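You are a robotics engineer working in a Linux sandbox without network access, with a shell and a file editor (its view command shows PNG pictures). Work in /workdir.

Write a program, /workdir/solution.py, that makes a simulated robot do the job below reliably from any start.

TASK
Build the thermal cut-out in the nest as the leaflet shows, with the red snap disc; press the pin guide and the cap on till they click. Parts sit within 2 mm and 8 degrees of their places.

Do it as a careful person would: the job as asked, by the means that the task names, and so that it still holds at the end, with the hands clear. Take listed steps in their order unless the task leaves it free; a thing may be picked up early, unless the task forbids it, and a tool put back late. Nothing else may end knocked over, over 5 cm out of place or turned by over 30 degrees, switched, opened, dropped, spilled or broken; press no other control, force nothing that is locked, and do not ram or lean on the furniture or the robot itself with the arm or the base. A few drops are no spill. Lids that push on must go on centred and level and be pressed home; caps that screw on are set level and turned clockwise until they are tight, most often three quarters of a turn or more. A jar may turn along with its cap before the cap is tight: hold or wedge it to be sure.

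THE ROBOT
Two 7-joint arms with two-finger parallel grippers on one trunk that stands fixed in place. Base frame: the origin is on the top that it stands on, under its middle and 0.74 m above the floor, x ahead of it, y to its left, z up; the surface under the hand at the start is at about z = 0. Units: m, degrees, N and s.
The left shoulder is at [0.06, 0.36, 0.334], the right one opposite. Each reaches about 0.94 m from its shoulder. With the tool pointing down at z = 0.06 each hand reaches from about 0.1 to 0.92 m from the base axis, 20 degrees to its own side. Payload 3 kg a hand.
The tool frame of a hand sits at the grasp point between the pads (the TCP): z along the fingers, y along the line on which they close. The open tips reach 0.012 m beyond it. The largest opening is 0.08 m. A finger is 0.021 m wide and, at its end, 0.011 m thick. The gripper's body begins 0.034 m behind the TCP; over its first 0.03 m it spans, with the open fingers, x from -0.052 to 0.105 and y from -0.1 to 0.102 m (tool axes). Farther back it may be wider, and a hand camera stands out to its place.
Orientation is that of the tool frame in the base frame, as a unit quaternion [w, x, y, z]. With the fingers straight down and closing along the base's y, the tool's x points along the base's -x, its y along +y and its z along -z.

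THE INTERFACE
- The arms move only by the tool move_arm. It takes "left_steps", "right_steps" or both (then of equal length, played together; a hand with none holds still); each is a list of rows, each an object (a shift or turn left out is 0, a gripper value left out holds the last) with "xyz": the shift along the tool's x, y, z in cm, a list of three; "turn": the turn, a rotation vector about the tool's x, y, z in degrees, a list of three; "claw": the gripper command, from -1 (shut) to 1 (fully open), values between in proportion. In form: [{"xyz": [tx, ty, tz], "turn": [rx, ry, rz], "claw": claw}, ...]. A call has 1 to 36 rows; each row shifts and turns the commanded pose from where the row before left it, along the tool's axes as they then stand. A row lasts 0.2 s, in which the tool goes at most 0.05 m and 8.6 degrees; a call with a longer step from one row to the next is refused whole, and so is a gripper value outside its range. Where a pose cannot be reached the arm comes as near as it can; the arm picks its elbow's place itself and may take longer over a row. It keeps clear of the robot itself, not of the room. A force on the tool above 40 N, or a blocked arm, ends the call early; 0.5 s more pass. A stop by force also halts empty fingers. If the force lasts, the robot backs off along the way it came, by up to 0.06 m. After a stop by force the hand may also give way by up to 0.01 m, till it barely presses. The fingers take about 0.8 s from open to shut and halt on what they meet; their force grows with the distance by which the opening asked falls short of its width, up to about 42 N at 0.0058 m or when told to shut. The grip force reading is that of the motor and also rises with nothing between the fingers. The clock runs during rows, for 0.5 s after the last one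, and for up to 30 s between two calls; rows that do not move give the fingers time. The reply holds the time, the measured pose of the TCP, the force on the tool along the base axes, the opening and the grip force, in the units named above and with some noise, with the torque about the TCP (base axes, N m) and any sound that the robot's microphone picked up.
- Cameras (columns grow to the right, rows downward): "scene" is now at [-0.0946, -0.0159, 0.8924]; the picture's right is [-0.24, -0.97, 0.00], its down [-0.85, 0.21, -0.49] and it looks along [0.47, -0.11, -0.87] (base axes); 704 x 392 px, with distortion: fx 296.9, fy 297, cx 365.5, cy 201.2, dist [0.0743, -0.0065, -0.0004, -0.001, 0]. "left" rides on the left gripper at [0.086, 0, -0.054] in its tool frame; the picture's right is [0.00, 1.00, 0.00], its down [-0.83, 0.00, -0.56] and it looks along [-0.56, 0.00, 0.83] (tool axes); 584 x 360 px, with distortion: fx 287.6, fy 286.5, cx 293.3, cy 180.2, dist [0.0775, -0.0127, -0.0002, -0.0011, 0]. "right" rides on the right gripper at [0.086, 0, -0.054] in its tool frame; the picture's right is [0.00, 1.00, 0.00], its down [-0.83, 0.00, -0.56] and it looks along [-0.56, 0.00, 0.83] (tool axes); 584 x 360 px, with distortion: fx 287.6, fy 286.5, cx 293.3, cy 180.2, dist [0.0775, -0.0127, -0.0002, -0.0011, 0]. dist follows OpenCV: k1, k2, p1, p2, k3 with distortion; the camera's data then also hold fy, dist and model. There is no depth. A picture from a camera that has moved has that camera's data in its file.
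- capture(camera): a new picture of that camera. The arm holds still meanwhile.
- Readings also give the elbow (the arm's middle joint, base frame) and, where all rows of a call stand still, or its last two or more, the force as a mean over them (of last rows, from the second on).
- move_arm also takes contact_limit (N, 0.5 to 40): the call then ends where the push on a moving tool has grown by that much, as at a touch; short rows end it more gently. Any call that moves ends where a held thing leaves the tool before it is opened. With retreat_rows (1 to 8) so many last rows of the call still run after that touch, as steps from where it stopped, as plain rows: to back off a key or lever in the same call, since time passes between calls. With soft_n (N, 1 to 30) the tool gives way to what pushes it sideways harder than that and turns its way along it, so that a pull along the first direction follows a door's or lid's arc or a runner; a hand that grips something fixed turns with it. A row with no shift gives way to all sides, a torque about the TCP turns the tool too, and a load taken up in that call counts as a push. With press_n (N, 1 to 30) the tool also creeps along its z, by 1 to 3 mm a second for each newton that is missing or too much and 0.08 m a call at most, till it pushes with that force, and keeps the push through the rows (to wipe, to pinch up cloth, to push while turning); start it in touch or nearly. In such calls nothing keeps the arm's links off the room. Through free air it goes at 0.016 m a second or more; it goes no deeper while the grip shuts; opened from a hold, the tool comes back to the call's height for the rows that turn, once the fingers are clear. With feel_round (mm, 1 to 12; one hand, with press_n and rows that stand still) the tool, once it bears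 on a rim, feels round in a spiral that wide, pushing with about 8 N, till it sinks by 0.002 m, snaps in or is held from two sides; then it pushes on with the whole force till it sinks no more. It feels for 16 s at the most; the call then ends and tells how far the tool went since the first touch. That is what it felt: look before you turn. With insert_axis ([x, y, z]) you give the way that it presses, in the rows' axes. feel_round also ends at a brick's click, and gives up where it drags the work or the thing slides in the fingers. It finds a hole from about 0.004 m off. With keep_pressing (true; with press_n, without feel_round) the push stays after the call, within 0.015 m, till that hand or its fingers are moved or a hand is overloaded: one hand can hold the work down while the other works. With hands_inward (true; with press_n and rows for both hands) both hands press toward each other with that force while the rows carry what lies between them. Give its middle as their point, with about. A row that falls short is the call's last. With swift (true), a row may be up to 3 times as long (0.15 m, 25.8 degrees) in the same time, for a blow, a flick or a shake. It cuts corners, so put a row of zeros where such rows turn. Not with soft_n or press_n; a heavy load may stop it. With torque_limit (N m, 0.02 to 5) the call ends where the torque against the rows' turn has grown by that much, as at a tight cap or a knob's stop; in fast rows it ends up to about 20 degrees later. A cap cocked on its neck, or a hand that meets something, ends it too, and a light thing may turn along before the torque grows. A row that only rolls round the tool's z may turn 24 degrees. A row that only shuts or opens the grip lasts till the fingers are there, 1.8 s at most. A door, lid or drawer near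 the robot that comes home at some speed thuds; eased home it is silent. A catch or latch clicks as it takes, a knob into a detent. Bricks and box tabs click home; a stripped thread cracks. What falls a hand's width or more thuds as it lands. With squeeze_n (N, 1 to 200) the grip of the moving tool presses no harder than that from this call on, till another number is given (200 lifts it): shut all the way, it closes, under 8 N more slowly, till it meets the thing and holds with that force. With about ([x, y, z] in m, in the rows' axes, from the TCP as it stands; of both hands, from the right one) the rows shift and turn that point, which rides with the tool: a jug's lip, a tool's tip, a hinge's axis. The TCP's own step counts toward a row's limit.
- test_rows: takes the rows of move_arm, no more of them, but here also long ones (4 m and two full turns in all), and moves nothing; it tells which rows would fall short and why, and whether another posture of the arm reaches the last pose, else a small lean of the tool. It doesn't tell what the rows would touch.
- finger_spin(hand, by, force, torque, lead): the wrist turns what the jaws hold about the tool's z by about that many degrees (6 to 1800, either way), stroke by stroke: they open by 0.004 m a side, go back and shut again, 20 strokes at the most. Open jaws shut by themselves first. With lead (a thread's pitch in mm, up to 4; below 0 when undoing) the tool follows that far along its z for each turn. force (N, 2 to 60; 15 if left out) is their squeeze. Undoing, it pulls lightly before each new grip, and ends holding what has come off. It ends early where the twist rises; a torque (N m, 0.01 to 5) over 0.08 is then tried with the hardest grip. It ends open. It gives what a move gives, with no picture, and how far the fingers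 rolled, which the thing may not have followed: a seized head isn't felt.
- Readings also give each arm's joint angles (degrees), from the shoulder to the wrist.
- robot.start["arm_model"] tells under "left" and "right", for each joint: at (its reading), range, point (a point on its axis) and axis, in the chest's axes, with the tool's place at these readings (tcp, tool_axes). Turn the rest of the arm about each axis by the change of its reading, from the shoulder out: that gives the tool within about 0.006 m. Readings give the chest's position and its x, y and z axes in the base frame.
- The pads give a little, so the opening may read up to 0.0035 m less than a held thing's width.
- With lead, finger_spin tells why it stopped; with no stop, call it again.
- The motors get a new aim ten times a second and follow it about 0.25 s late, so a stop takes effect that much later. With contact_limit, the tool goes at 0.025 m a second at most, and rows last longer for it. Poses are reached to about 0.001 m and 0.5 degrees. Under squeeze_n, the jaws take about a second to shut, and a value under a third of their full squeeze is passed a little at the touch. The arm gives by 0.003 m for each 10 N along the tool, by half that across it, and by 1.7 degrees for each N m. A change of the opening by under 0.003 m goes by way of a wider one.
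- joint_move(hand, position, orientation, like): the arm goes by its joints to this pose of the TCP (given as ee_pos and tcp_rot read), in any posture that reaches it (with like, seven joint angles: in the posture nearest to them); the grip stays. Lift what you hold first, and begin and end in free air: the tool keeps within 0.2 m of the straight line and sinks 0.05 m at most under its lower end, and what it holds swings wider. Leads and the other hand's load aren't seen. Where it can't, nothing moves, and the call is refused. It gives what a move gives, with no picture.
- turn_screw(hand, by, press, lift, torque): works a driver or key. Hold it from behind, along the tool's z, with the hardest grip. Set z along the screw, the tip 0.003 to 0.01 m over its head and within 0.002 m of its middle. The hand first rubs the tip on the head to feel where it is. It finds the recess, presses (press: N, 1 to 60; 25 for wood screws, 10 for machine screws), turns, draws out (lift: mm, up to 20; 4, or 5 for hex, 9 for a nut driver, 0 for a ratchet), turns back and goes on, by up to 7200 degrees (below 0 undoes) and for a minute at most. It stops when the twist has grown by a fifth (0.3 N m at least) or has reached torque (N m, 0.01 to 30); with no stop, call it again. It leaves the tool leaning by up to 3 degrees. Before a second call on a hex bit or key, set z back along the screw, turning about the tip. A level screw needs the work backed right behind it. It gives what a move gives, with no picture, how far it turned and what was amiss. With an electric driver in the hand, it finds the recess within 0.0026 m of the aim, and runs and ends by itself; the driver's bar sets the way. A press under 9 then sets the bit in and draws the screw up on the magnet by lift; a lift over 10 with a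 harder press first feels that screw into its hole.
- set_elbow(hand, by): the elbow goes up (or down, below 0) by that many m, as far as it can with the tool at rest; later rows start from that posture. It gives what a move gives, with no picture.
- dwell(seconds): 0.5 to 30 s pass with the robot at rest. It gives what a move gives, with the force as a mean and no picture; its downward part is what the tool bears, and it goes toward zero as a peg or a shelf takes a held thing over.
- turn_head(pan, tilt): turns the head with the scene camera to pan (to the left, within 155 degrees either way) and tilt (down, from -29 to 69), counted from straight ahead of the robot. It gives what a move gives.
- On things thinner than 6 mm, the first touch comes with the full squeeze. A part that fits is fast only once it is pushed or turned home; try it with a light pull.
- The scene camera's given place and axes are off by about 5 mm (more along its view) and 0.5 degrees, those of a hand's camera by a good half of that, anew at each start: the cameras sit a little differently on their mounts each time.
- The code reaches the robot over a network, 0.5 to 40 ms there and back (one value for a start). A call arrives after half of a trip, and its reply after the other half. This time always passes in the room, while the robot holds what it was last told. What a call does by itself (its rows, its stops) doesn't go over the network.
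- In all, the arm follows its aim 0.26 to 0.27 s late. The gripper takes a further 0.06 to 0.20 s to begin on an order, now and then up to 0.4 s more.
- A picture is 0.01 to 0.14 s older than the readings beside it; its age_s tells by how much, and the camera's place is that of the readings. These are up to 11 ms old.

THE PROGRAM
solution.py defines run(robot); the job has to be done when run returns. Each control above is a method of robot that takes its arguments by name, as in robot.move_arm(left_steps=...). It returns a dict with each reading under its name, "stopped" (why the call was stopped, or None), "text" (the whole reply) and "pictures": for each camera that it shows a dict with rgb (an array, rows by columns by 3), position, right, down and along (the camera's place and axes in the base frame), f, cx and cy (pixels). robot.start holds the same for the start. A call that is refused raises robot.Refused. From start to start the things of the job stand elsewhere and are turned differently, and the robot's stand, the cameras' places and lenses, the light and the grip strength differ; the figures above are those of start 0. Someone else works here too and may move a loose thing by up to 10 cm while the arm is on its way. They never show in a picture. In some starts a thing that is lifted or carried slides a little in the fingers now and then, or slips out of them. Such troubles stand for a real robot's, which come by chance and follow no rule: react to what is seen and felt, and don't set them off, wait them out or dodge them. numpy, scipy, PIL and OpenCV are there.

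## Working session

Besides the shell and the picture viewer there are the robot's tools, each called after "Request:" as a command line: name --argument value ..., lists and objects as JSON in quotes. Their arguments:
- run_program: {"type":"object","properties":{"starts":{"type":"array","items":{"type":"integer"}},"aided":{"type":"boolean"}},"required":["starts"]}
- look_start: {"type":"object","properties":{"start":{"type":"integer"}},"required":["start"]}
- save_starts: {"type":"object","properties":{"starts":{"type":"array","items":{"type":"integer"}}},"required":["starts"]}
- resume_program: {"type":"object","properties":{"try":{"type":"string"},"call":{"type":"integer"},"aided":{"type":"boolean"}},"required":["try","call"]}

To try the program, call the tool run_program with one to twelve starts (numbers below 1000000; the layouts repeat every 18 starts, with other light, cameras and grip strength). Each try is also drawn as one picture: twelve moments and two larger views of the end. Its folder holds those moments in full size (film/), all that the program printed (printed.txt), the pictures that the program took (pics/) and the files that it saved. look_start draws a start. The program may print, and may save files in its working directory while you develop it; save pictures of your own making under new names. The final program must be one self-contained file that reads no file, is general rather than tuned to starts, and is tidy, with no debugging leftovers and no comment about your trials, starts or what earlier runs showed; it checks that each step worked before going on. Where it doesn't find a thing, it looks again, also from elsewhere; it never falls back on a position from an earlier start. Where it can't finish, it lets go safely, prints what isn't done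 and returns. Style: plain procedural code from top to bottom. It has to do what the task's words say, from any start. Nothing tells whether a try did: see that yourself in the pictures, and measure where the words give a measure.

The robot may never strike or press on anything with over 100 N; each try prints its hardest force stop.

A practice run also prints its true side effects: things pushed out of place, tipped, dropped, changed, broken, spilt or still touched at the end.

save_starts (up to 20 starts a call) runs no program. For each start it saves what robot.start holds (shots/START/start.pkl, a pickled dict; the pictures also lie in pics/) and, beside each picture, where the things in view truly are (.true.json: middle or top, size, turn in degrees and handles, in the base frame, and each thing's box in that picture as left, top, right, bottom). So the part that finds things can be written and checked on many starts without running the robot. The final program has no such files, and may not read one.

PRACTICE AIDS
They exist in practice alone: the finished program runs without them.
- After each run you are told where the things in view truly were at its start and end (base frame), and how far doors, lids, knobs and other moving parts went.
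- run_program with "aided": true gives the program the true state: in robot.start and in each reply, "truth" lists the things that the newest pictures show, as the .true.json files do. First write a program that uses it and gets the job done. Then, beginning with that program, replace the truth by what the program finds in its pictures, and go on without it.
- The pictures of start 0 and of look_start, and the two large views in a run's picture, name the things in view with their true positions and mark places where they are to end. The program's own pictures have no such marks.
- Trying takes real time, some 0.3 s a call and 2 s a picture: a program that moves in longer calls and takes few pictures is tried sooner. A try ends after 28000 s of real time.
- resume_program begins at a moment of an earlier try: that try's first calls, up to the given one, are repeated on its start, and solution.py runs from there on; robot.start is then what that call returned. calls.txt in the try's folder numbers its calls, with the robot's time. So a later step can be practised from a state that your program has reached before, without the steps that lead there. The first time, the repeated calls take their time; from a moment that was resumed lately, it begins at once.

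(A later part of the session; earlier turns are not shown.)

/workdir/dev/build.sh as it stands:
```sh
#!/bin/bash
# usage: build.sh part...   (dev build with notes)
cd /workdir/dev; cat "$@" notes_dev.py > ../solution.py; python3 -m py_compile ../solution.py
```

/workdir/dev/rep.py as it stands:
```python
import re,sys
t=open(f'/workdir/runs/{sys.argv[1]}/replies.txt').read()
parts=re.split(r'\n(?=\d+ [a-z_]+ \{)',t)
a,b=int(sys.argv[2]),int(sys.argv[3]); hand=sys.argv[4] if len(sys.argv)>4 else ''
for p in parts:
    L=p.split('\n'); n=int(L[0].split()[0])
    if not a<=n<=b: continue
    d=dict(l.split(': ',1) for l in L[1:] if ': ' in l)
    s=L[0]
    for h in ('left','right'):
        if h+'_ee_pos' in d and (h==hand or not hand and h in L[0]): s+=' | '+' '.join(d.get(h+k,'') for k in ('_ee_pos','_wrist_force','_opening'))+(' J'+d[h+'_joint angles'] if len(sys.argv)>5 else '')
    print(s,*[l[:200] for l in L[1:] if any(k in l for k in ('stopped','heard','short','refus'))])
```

```bash
cd /workdir && sed -n '/^\[296 /,/^\[395 /p' runs/024_start15/log.txt | grep -v "settled\|seen" | cut -c1-200; python3 dev/rep.py 024_start15 303 310 | cut -c1-200; sed -n '/placed bridge/,/^\[605 /p' runs/024_start15/log.txt | cut -c1-230 | awk 'NR<6||NR>12'; sed -n '/^\[293 /,/^\[298 /p' runs/024_start17/log.txt | cut -c1-200;  python3 dev/rep.py 024_start17 296 299 | cut -c1-200
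```

```text
[296 360s 324w] plan aside terminal right [282.43  24.73  16.96  86.27  30.  ] to [380.   -69.95   0.    46.27   0.  ] cost 6.56
[304 374s 331w] gripped terminal opening 23.00 [ 0.12 -0.08 -0.23  0.28 -0.19 -0.2 ]
[306 376s 332w]    test right [377.27 -65.48  32.63 121.71  49.51] row 2 (row 2: the arm would meet the robot's body; short by 0.004 m and 3.0 degrees; another posture of the arm reaches the last pose
[307 376s 333w]    test right [377.27 -65.48  32.63 121.71  49.51] row 3 (row 3: the arm would meet the robot's body; short by 0.0 m and 17.0 degrees; another posture of the arm reaches the last pose)
[308 376s 333w]    test right [377.27 -65.48  32.63 121.71  49.51] row 3 (row 3: the arm would meet the robot's body; short by 0.0 m and 8.0 degrees; another posture of the arm reaches the last pose)
[310 378s 335w]    stopped: stopped in row 7 (right hand): the held thing left the tool; the commanded pose is now the measured one
[310 378s 335w] LOST terminal [283.48  40.63   8.68  84.26  89.51] [296.5   14.2  172.4   91.09  18.9 ]
[327 397s 355w]    RECOVER truth [([0.204, 0.073, 0.007], 101.0, 0), ([0.3, 0.089, 0.029], -91.0, 0)]
[327 397s 355w] RECOVER terminal [289.99  27.42] 4 [202.35  76.41  11.31 114.52  44.42] [ 0.46  0.53 -0.71] 0.27
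[329 406s 360w] no plan terminal 0
[349 426s 387w] survey [('disc', [188.0, 113.0, -0.0], 0.71), ('cap', [415.0, -173.0, -0.0], 0.7), ('spare disc', [420.0, 70.0, -0.0], 0.7), ('bridge', [470.0, -26.0, -6.0], 0.66), ('guide', [480.0, 8
[351 426s 395w] plan terminal right [202.36  85.06  14.1  101.8    0.  ] cost 3.77
[361 450s 404w] hover terminal [203.3   72.52   0.   101.41   0.  ] [-0.6   0.2   0.    0.    0.   -0.14] 0.66
[369 459s 408w] gripped terminal opening 11.20 [-0.07 -0.35  0.2   0.    0.    0.21]
[374 463s 412w] held terminal opening 11.20 sag 1.50 0.57
[374 463s 412w]    truth terminal [ 0.23  0.24 -2.24] tilt 0 yaw -0.35
[374 463s 412w] carrier [ 0.41 -0.08  0.    0.    0.    0.2 ] 0.66
[377 469s 416w] lowered [0. 0.] [-0.6   0.1  -2.3  -0.   -0.32 -0.13] [-1.1, -0.3, -0.7]
[378 470s 417w] lowered [0. 0.] [-0.6   0.1  -2.3  -0.   -0.32 -0.05] [0.4, -0.6, 0.0]
[381 472s 422w] held terminal opening 11.20 sag 1.50 0.58
[381 472s 422w]    truth terminal [-0.4   0.22 -2.16] tilt 1 yaw 0.41
[389 483s 429w] lowered [0.2 0. ] [ 0.   -0.1  -1.9   0.08  0.24  0.44] [-0.4, -0.3, 0.9]
[390 484s 430w] lowered [0.2 0. ] [ 0.6  -0.41 -1.9   0.08  0.24  0.44] [-0.4, -0.4, 0.7]
[393 486s 435w] held terminal opening 11.20 sag 1.50 0.58
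[393 486s 435w]    truth terminal [ 0.28 -0.1  -1.67] tilt 0 yaw -0.03
[398 493s 440w] lowered [0. 0.] [-0.39  0.2  -2.   -0.08 -0.24 -0.05] [-0.5, 0.9, 0.3]
[399 494s 441w] lowered [0. 0.] [-0.39  0.2  -2.   -0.08 -0.24 -0.05] [-0.4, -0.1, 1.1]
[402 497s 444w] held terminal opening 11.20 sag 1.50 0.56
[402 497s 444w]    truth terminal [ 0.03  0.2  -1.7 ] tilt 1 yaw 0.40
[405 500s 446w] lowered [0.2 0. ] [  0.21   0.4  -13.4   -0.    -0.32  -0.05] [-0.1, 0.6, 0.3]
[408 502s 449w] held terminal opening 11.20 sag 1.50 0.55
[408 502s 449w]    truth terminal [ 0.32  0.09 -1.28] tilt 1 yaw 0.49
[411 504s 451w] lowered [ 0.  -0.4] [ -1.2   -0.39 -13.8    0.08   0.24  -0.05] [-0.2, -0.2, 0.4]
[414 506s 454w] held terminal opening 11.20 sag 1.50 0.56
[414 506s 454w]    truth terminal [ 0.1  0.1 -2. ] tilt 0 yaw 0.49
[416 508s 455w] lowered [ 0.  -0.4] [  0.2   -0.7  -13.9   -0.49  -0.16  -0.05] [0.0, -0.4, 0.9]
[419 510s 457w] held terminal opening 11.20 sag 1.50 0.56
[419 510s 457w]    truth terminal [ 0.34  0.42 -2.02] tilt 1 yaw 0.49
[423 516s 461w] lowered [ 0.  -0.2] [ 0.11  0.4  -1.8   0.08  0.24 -0.05] [0.2, 0.1, 1.1]
[424 518s 462w] lowered [ 0.  -0.2] [ 0.11  0.3  -1.8   0.08  0.24 -0.05] [-0.4, -0.1, 0.3]
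[427 520s 465w] held terminal opening 11.20 sag 1.50 0.56
[427 520s 465w]    truth terminal [-0.4   0.12 -2.11] tilt 0 yaw 0.40
[429 522s 467w] lowered [-0.2 -0.4] [ -0.8   -0.59 -13.3   -0.    -0.32  -0.13] [0.5, 0.1, 0.3]
[432 524s 470w] held terminal opening 11.20 sag 2.00 0.55
[432 524s 470w]    truth terminal [ 0.12  0.29 -1.78] tilt 1 yaw 0.49
[435 529s 475w] set down terminal [ 0.09  0.9  -1.7   0.07  0.09  0.28]
[439 532s 476w] plan terminal right [200.77  85.07  14.1  101.41   0.  ] cost 4.66
[449 540s 482w] hover terminal [202.4   71.94   0.   101.09   0.  ] [-0.24 -0.07  0.    0.    0.   -0.09] 0.68
[456 548s 487w] gripped terminal opening 10.80 [ 0.03 -0.16 -0.    0.34 -0.13 -0.03]
[461 552s 492w] held terminal opening 10.80 sag 0.00 0.56
[461 552s 492w]    truth terminal [-0.24  0.42  0.06] tilt 0 yaw -0.19
[461 552s 492w] carrier [0.44 0.12 0.   0.   0.   0.52] 0.69
[464 557s 496w] lowered [0. 0.] [-0.36  1.02  0.09  0.15 -0.03  0.12] [-0.2, -0.8, -0.3]
[469 563s 500w] placed terminal [298.92 132.06  22.    90.22   0.  ] [0.18 1.23 0.   0.   0.   0.43] 0.63
[471 563s 500w] plan bridge right [470.27 -25.6   19.1   -6.32   0.  ] cost 1.37
[481 573s 510w] hover bridge [470.51 -24.58   0.    -4.69   0.  ] [0.09 0.58 0.   0.   0.   0.69] 0.69
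[496 588s 519w] gripped bridge opening 6.50 [ 0.64 -0.87 -0.3   0.    0.    0.24]
[501 594s 522w] DROPPED bridge [336.16  81.48   0.  ]
[501 594s 522w] LOST bridge [470.51 -24.58   0.    -4.69   0.  ] [336.7   81.1   89.5   -4.81   0.11]
[518 614s 544w]    RECOVER truth []
[518 614s 544w] RECOVER bridge [437.06   1.84] 4 [479.74  57.98   7.31 -15.01  70.2 ] [ 0.1  -0.94  0.34] 0.16
[535 640s 571w]    RECOVER truth [([0.338, 0.082, 0.028], -6.0, 0)]
[535 640s 571w] RECOVER bridge [370.15  54.68] 4 [337.5   81.46  21.1   -5.67   1.18] [-0.01  0.02  1.  ] 0.40
[537 640s 582w] plan aside bridge right [337.41  81.3   40.52 144.33   0.  ] to [360.    -9.95   0.   -55.67   0.  ] cost 3.63
[545 664s 590w] gripped bridge opening 6.80 [-0.05 -0.21 -0.38 -0.    0.    0.08]
[549 672s 596w] set down bridge [ 0.26 -0.18 -1.88 -0.01 -0.06 -0.28]
[555 678s 600w] plan bridge left [360.    -9.95  19.1  -55.67   0.  ] cost 1.16
[565 687s 610w] hover bridge [360.21 -11.08   0.   -57.55   0.  ] [ 0.46  0.09  0.    0.    0.   -0.93] 0.72
[572 695s 615w] gripped bridge opening 6.20 [ 0.13 -0.05 -0.8  -0.38 -0.45  0.25]
[577 699s 621w]    turned 3.46
[577 699s 621w] held bridge opening 6.90 sag 0.50 0.67
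[577 699s 621w]    truth bridge [ 0.18 -0.44 -0.7 ] tilt 1 yaw 0.58
[577 699s 621w] carrier [0.56 0.84 0.   0.   0.   0.81] 0.70
[585 709s 629w] lowered [0. 0.] [ 0.7   0.53 -0.4   0.12  0.05  0.09] [0.0, 0.8, 0.9]
[590 715s 634w] placed bridge [299.84 111.08  28.   -88.1    0.  ] [-0.58  0.49  0.    0.    0.    1.82] 0.62
[591 715s 634w]    test left [360. 420. 360.  -0.   0.] row 1, 2 (row 1: the arm would meet the robot's body; short by 0.211 m and 47.0 degrees; another posture of the arm reaches the last pose)
[592 715s 635w]    test left [360. 420. 360.  -0.   0.] row 1, 2, 3 (row 1: the arm would meet the robot's body; short by 0.322 m and 0.0 degrees; another posture of the arm reaches the last pose)
[593 715s 636w]    test left [360. 420. 360.  -0.   0.] row 1, 2, 3 (row 1: the arm would meet the robot's body; short by 0.282 m and 0.0 degrees; another posture of the arm reaches the last pose)
[594 715s 638w]    test left [360. 420. 360.  -0.   0.] row 1, 2, 3 (row 1: the arm would meet the robot's body; short by 0.211 m and 0.0 degrees; another posture of the arm reaches the last pose)
[595 715s 638w]    test left [360. 420. 360.  -0.   0.] row 1, 2 (row 1: the arm would meet the robot's body; short by 0.092 m and 0.0 degrees; another posture of the arm reaches the last pose)
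[596 715s 640w]    test left [360. 420. 360.  -0.   0.] row 1, 2, 3, 4 (row 1: the arm would meet the robot's body; short by 0.092 m and 0.0 degrees; another posture of the arm reaches the last pose)
[597 715s 640w]    test left [360. 420. 360.  -0.   0.] row 1, 2, 3, 4 (row 1: the arm would meet the robot's body; short by 0.092 m and 0.0 degrees; another posture of the arm reaches the last pose)
[598 715s 641w]    test left [360. 420. 360.  -0.   0.] row 1, 2, 3 (row 1: the arm would meet the robot's body; short by 0.092 m and 0.0 degrees; another posture of the arm reaches the last pose)
[599 715s 642w]    test left [360. 420. 360.  -0.   0.] row 1, 2 (row 1: the arm would meet the robot's body; short by 0.252 m and 0.0 degrees; another posture of the arm reaches the last pose)
[600 715s 644w]    test left [360. 420. 360.  -0.   0.] row 1, 2, 3, 4 (row 1: the arm would meet the robot's body; short by 0.252 m and 0.0 degrees; another posture of the arm reaches the last pose)
[601 715s 645w]    test left [360. 420. 360.  -0.   0.] row 1, 2, 3, 4 (row 1: the arm would meet the robot's body; short by 0.252 m and 0.0 degrees; another posture of the arm reaches the last pose)
[602 715s 646w]    test left [360. 420. 360.  -0.   0.] row 1, 2, 3 (row 1: the arm would meet the robot's body; short by 0.252 m and 0.0 degrees; another posture of the arm reaches the last pose)
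[602 715s 646w] unfold left [299.8  111.3   78.3  -93.73   0.47] [ 17.02 -17.65]
[604 722s 650w] joint move left [126.9, -77.6, -54.6, 141.5, -54.8, 100.2, 2.1]
[605 727s 652w]    now [-11.0, -46.4, -0.2, 155.1, -0.2, 71.3, -10.9]
[607 727s 655w] plan guide left [478.86  82.17  15.6    0.85   0.  ] cost 1.89
[617 736s 664w] hover guide [479.1   81.63   0.     0.83   0.  ] [ 0.63 -0.37  0.    0.    0.    0.13] 0.70
[624 744s 668w] gripped guide opening 38.80 [ 0.09  0.37  0.4  -0.    0.11  0.14]
[629 750s 672w] DROPPED guide [325.42 106.01   0.  ]
[629 750s 672w] LOST guide [479.1   81.63   0.     0.83   0.  ] [324.5  105.2   96.     0.8    0.11]
[646 769s 695w]    RECOVER truth [([0.362, 0.111, 0.017], 175.0, 29)]
[646 769s 695w] RECOVER guide [440.45  87.53] 4 [358.81 111.06  12.07 174.1   31.49] [ 0.52 -0.01  0.85] 0.68
[650 786s 710w] plan aside guide right [363.39 110.57  15.41 174.1   12.  ] to [360.   -89.95   0.    74.1    0.  ] cost 3.90
[660 803s 720w] gripped guide opening 39.30 [-0.04  0.36 -0.9   0.29 -0.09 -0.05]
[664 813s 732w] set down guide [ 0.06  0.22  0.8   0.02 -0.12 -0.27]
[668 816s 734w] plan guide right [360.   -89.95  15.6   74.1    0.  ] cost 1.61
[678 824s 741w] hover guide [358.37 -89.66   0.    73.6    0.  ] [ 0.25 -0.12  0.    0.    0.    0.14] 0.69
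[688 834s 748w] gripped guide opening 39.00 [-0.05  0.4   0.5   0.    0.    0.02]
[693 839s 753w] held guide opening 39.00 sag 0.00 0.56
[693 839s 753w]    truth guide [-0.98 -0.3   0.45] tilt 0 yaw -0.11
[693 839s 753w] carrier [0.67 0.67 0.   0.   0.   0.28] 0.63
[697 843s 756w] lowered [0. 0.] [ 0.06  0.23 -7.5  -0.08  0.24 -0.05] [0.2, 0.4, 0.6]
[700 845s 759w] held guide opening 39.00 sag 0.00 0.58
[700 845s 759w]    truth guide [-0.51  0.18  0.15] tilt 0 yaw -0.59
[706 853s 766w]    sound: heard snap
[706 853s 766w] lowered [-0.2 -0.2] [-0.74 -0.27 -0.2  -0.08  0.24 -0.05] [0.4, 0.1, -1.2]
[716 865s 777w] pressed 16 [-0.4  -0.27 -0.    0.08  0.08 -0.08] [-2.0, -5.9, 15.6] True
[720 869s 780w] placed guide [300.07 110.94  34.    89.32   0.  ] [ 0.34 -0.54  0.    0.    0.   -0.23] 0.69
[722 869s 781w] plan disc right [187.15 112.87  17.1  135.     0.  ] cost 0.60
[732 878s 792w] hover disc [186.82 112.77   0.    -0.     0.  ] [-0.58  0.5   0.    0.    0.    0.  ] 0.75
[738 885s 797w] gripped disc opening 28.20 [ 0.11 -0.43 -0.4  -0.24 -0.27  0.03]
[743 890s 800w] DROPPED disc [272.67 110.71   0.  ]
[743 890s 800w] LOST disc [186.82 112.77   0.    -0.     0.  ] [273.1  109.4  101.5  134.97   0.23]
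[760 908s 821w]    RECOVER truth [([0.197, 0.105, 0.004], -14.0, 0)]
[760 908s 821w] RECOVER disc [229.96 111.09] 4 [ 196.99  105.32    0.64 -162.63    2.44] [ 0.   -0.04  1.  ] 0.73
[762 908s 825w] plan disc right [196.99 105.32  17.1  137.37   0.  ] cost 0.87
[772 924s 833w] hover disc [ 196.59  105.21    0.   -162.63    0.  ] [0.06 0.19 0.   0.   0.   0.  ] 0.75
[780 933s 838w] gripped disc opening 28.60 [-0.05 -0.21 -0.5   0.28 -0.23 -0.07]
[785 937s 843w] held disc opening 28.60 sag 0.00 0.67
[785 937s 843w]    truth disc [0.05 0.72 0.1 ] tilt 0 yaw -0.26
[785 937s 843w] carrier [-0.19 -0.03  0.    0.    0.    0.02] 0.72
[790 943s 848w] lowered [0. 0.] [-0.55 -0.54 -0.3  -0.3  -0.02  0.09] [-0.4, 0.1, 0.1]
[795 949s 858w] placed disc [300.27 111.15  42.   179.34   0.  ] [-0.17 -0.39  0.    0.    0.   -0.  ] 0.82
[797 949s 860w] plan cap right [ 415.39 -172.78   15.1    60.      0.  ] cost 0.61
[807 958s 868w] hover cap [ 414.33 -172.85    0.     -0.      0.  ] [-0.29 -0.04  0.    0.    0.    0.  ] 0.71
[815 967s 874w] gripped cap opening 39.50 [ 0.04 -0.22  0.5  -0.36 -0.07  0.1 ]
[820 974s 878w] DROPPED cap [323.39  52.11   0.  ]
[820 974s 878w] LOST cap [ 414.33 -172.85    0.     -0.      0.  ] [323.5   50.8  104.5   59.9    0.36]
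[837 991s 899w]    RECOVER truth [([0.34, -0.037, 0.006], -42.0, 0)]
[837 991s 899w] RECOVER cap [ 399.2  -135.58] 4 [ 494.18 -111.07   14.62  109.95   45.93] [0.39 0.6  0.7 ] 0.10
[854 1017s 922w]    RECOVER truth [([0.34, -0.037, 0.006], -42.0, 0)]
[854 1017s 922w] RECOVER cap [368.92 -61.03] 4 [340.66 -37.56   0.44  -9.26   1.22] [0.02 0.01 1.  ] 0.64
[856 1017s 926w] plan cap right [340.66 -37.56  15.1   95.74   0.  ] cost 0.59
[866 1033s 933w] hover cap [339.89 -37.33   0.    -9.26   0.  ] [-0.37  0.07  0.    0.    0.    0.  ] 0.70
[871 1039s 936w] gripped cap opening 39.40 [-0.15  0.17 -0.   -0.1   0.4   0.22]
[876 1043s 942w] held cap opening 39.40 sag -0.50 0.66
[876 1043s 942w]    truth cap [-0.43  0.98 -0.  ] tilt 1 yaw 0.09
[876 1043s 942w] carrier [-0.35 -0.08  0.    0.    0.   -0.09] 0.73
[881 1049s 949w] lowered [0. 0.] [-0.    0.77 -2.7  -0.04  0.15  0.02] [0.6, -0.7, -0.5]
[889 1060s 958w]    sound: heard snap
[889 1060s 958w] pressed 16 [ 0.8  -0.84 -0.3  -0.11  0.04  0.17] [-0.2, -4.7, 16.7] True
[893 1063s 961w] placed cap [299.41 110.81  42.    29.24   0.  ] [-0.54  0.55  0.    0.    0.    0.  ] 0.75
[895 1068s 963w] unfold right [ 363.5  -418.1   353.4     0.34    0.11] [ 59.9  -11.47]
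[896 1071s 965w] joint move right [-29.6, -34.7, 15.8, 144.5, 9.6, 69.6, -20.2]
[897 1072s 966w]    now [-11.1, -46.7, -0.1, 155.3, -0.3, 71.2, -11.2]
[897 1072s 966w] end
303 move_arm {'right_steps': 2} | [0.2823, 0.0247, 0.0167] [0.7, -0.7, 0.3] 0.034
304 move_arm {'right_steps': 3, 'squeeze_n': 200} | [0.2825, 0.0245, 0.0171] [1.1, 0.2, 0.2] 0.023
305 move_arm {'right_steps': 5} | [0.2819, 0.0244, 0.0627] [-0.6, 0.0, -0.5] 0.023
306 test_rows {'right_steps': 3} right hand would fall short: row 2 (row 2: the arm would meet the robot's body; short by 0.004 m and 3.0 degrees; another posture of the arm reaches the last pose)
307 test_rows {'right_steps': 5} right hand would fall short: row 3 (row 3: the arm would meet the robot's body; short by 0.0 m and 17.0 degrees; another posture of the arm reaches the last pose)
308 test_rows {'right_steps': 4} right hand would fall short: row 3 (row 3: the arm would meet the robot's body; short by 0.0 m and 8.0 degrees; another posture of the arm reaches the last pose)
309 test_rows {'right_steps': 3}
310 move_arm {'right_steps': 22} | [0.2965, 0.0142, 0.1724] [-0.1, -0.4, -0.5] 0.0001 stopped in row 7 (right hand): the held thing left the tool; the commanded pose is now the measured one
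[590 715s 634w] placed bridge [299.84 111.08  28.   -88.1    0.  ] [-0.58  0.49  0.    0.    0.    1.82] 0.62
[591 715s 634w]    test left [360. 420. 360.  -0.   0.] row 1, 2 (row 1: the arm would meet the robot's body; short by 0.211 m and 47.0 degrees; another posture of the arm reaches the last pose)
[592 715s 635w]    test left [360. 420. 360.  -0.   0.] row 1, 2, 3 (row 1: the arm would meet the robot's body; short by 0.322 m and 0.0 degrees; another posture of the arm reaches the last pose)
[593 715s 636w]    test left [360. 420. 360.  -0.   0.] row 1, 2, 3 (row 1: the arm would meet the robot's body; short by 0.282 m and 0.0 degrees; another posture of the arm reaches the last pose)
[594 715s 638w]    test left [360. 420. 360.  -0.   0.] row 1, 2, 3 (row 1: the arm would meet the robot's body; short by 0.211 m and 0.0 degrees; another posture of the arm reaches the last pose)
[602 715s 646w]    test left [360. 420. 360.  -0.   0.] row 1, 2, 3 (row 1: the arm would meet the robot's body; short by 0.252 m and 0.0 degrees; another posture of the arm reaches the last pose)
[602 715s 646w] unfold left [299.8  111.3   78.3  -93.73   0.47] [ 17.02 -17.65]
[604 722s 650w] joint move left [126.9, -77.6, -54.6, 141.5, -54.8, 100.2, 2.1]
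[605 727s 652w]    now [-11.0, -46.4, -0.2, 155.1, -0.2, 71.3, -10.9]
[293 385s 346w] plan aside terminal right [317.57  10.37  40.58 103.08   0.  ] to [ 340.   -140.03    0.     13.08    0.  ] cost 3.17
[297 391s 349w]    settled 0 [ 0.21 -0.33 -0.28 -0.2  -0.43  0.16]
[298 393s 350w] not gripped terminal [ 0.48  0.49 -0.42  0.2   0.43 -0.16]
296 move_arm {'right_steps': 13} | [0.3176, 0.0109, 0.0741] [-0.8, 0.1, -0.2] 0.0179
297 move_arm {'right_steps': 4, 'contact_limit': 4} | [0.3172, 0.0105, 0.054] [-0.5, -0.5, 0.0] 0.0179
298 move_arm {'right_steps': 5, 'contact_limit': 3} | [0.3172, 0.0098, 0.041] [-0.1, 0.3, 0.9] 0.0179 stopped in row 5 (right hand): the force on the tool changed by as much as was asked; the commande
299 move_arm {'right_steps': 2} | [0.3171, 0.0101, 0.0648] [-0.6, 0.1, -0.4] 0.0179
```

```bash
cd /workdir && ls dev && wc -l dev/p*.py && cat dev/b.sh dev/bd.sh
```

```text
b.sh
base.py
bd.sh
build.sh
crop.py
drop_dev.py
e1.py
e10.py
e2.py
e3.py
e4.py
e5.py
e6.py
e7.py
e8.py
e9.py
endtruth.py
fitdim.py
mont.py
notes_dev.py
off.py
off2.py
p0_head.py
p1_vision.py
p2_find.py
p2b_fallen.py
p3_robot.py
p4_calib.py
p4_routes.py
p5_task.py
rep.py
sol_014.py
sol_018.py
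sum.py
t1.py
t10.py
t11.py
t12.py
t13.py
t14.py
t15.py
t16.py
t2.py
t3.py
t3b.py
t4.py
t5.py
t6.py
t7.py
t8.py
t9.py
  138 dev/p0_head.py
  191 dev/p1_vision.py
  227 dev/p2_find.py
  100 dev/p2b_fallen.py
  129 dev/p3_robot.py
   21 dev/p4_calib.py
  232 dev/p4_routes.py
  561 dev/p5_task.py
 1599 total
#!/bin/bash
/workdir/dev/build.sh p0_head.py p1_vision.py p2_find.py p2b_fallen.py p3_robot.py p4_routes.py p5_task.py
#!/bin/bash
cd /workdir/dev; ./b.sh; cat drop_dev.py >> ../solution.py; python3 -m py_compile ../solution.py
```

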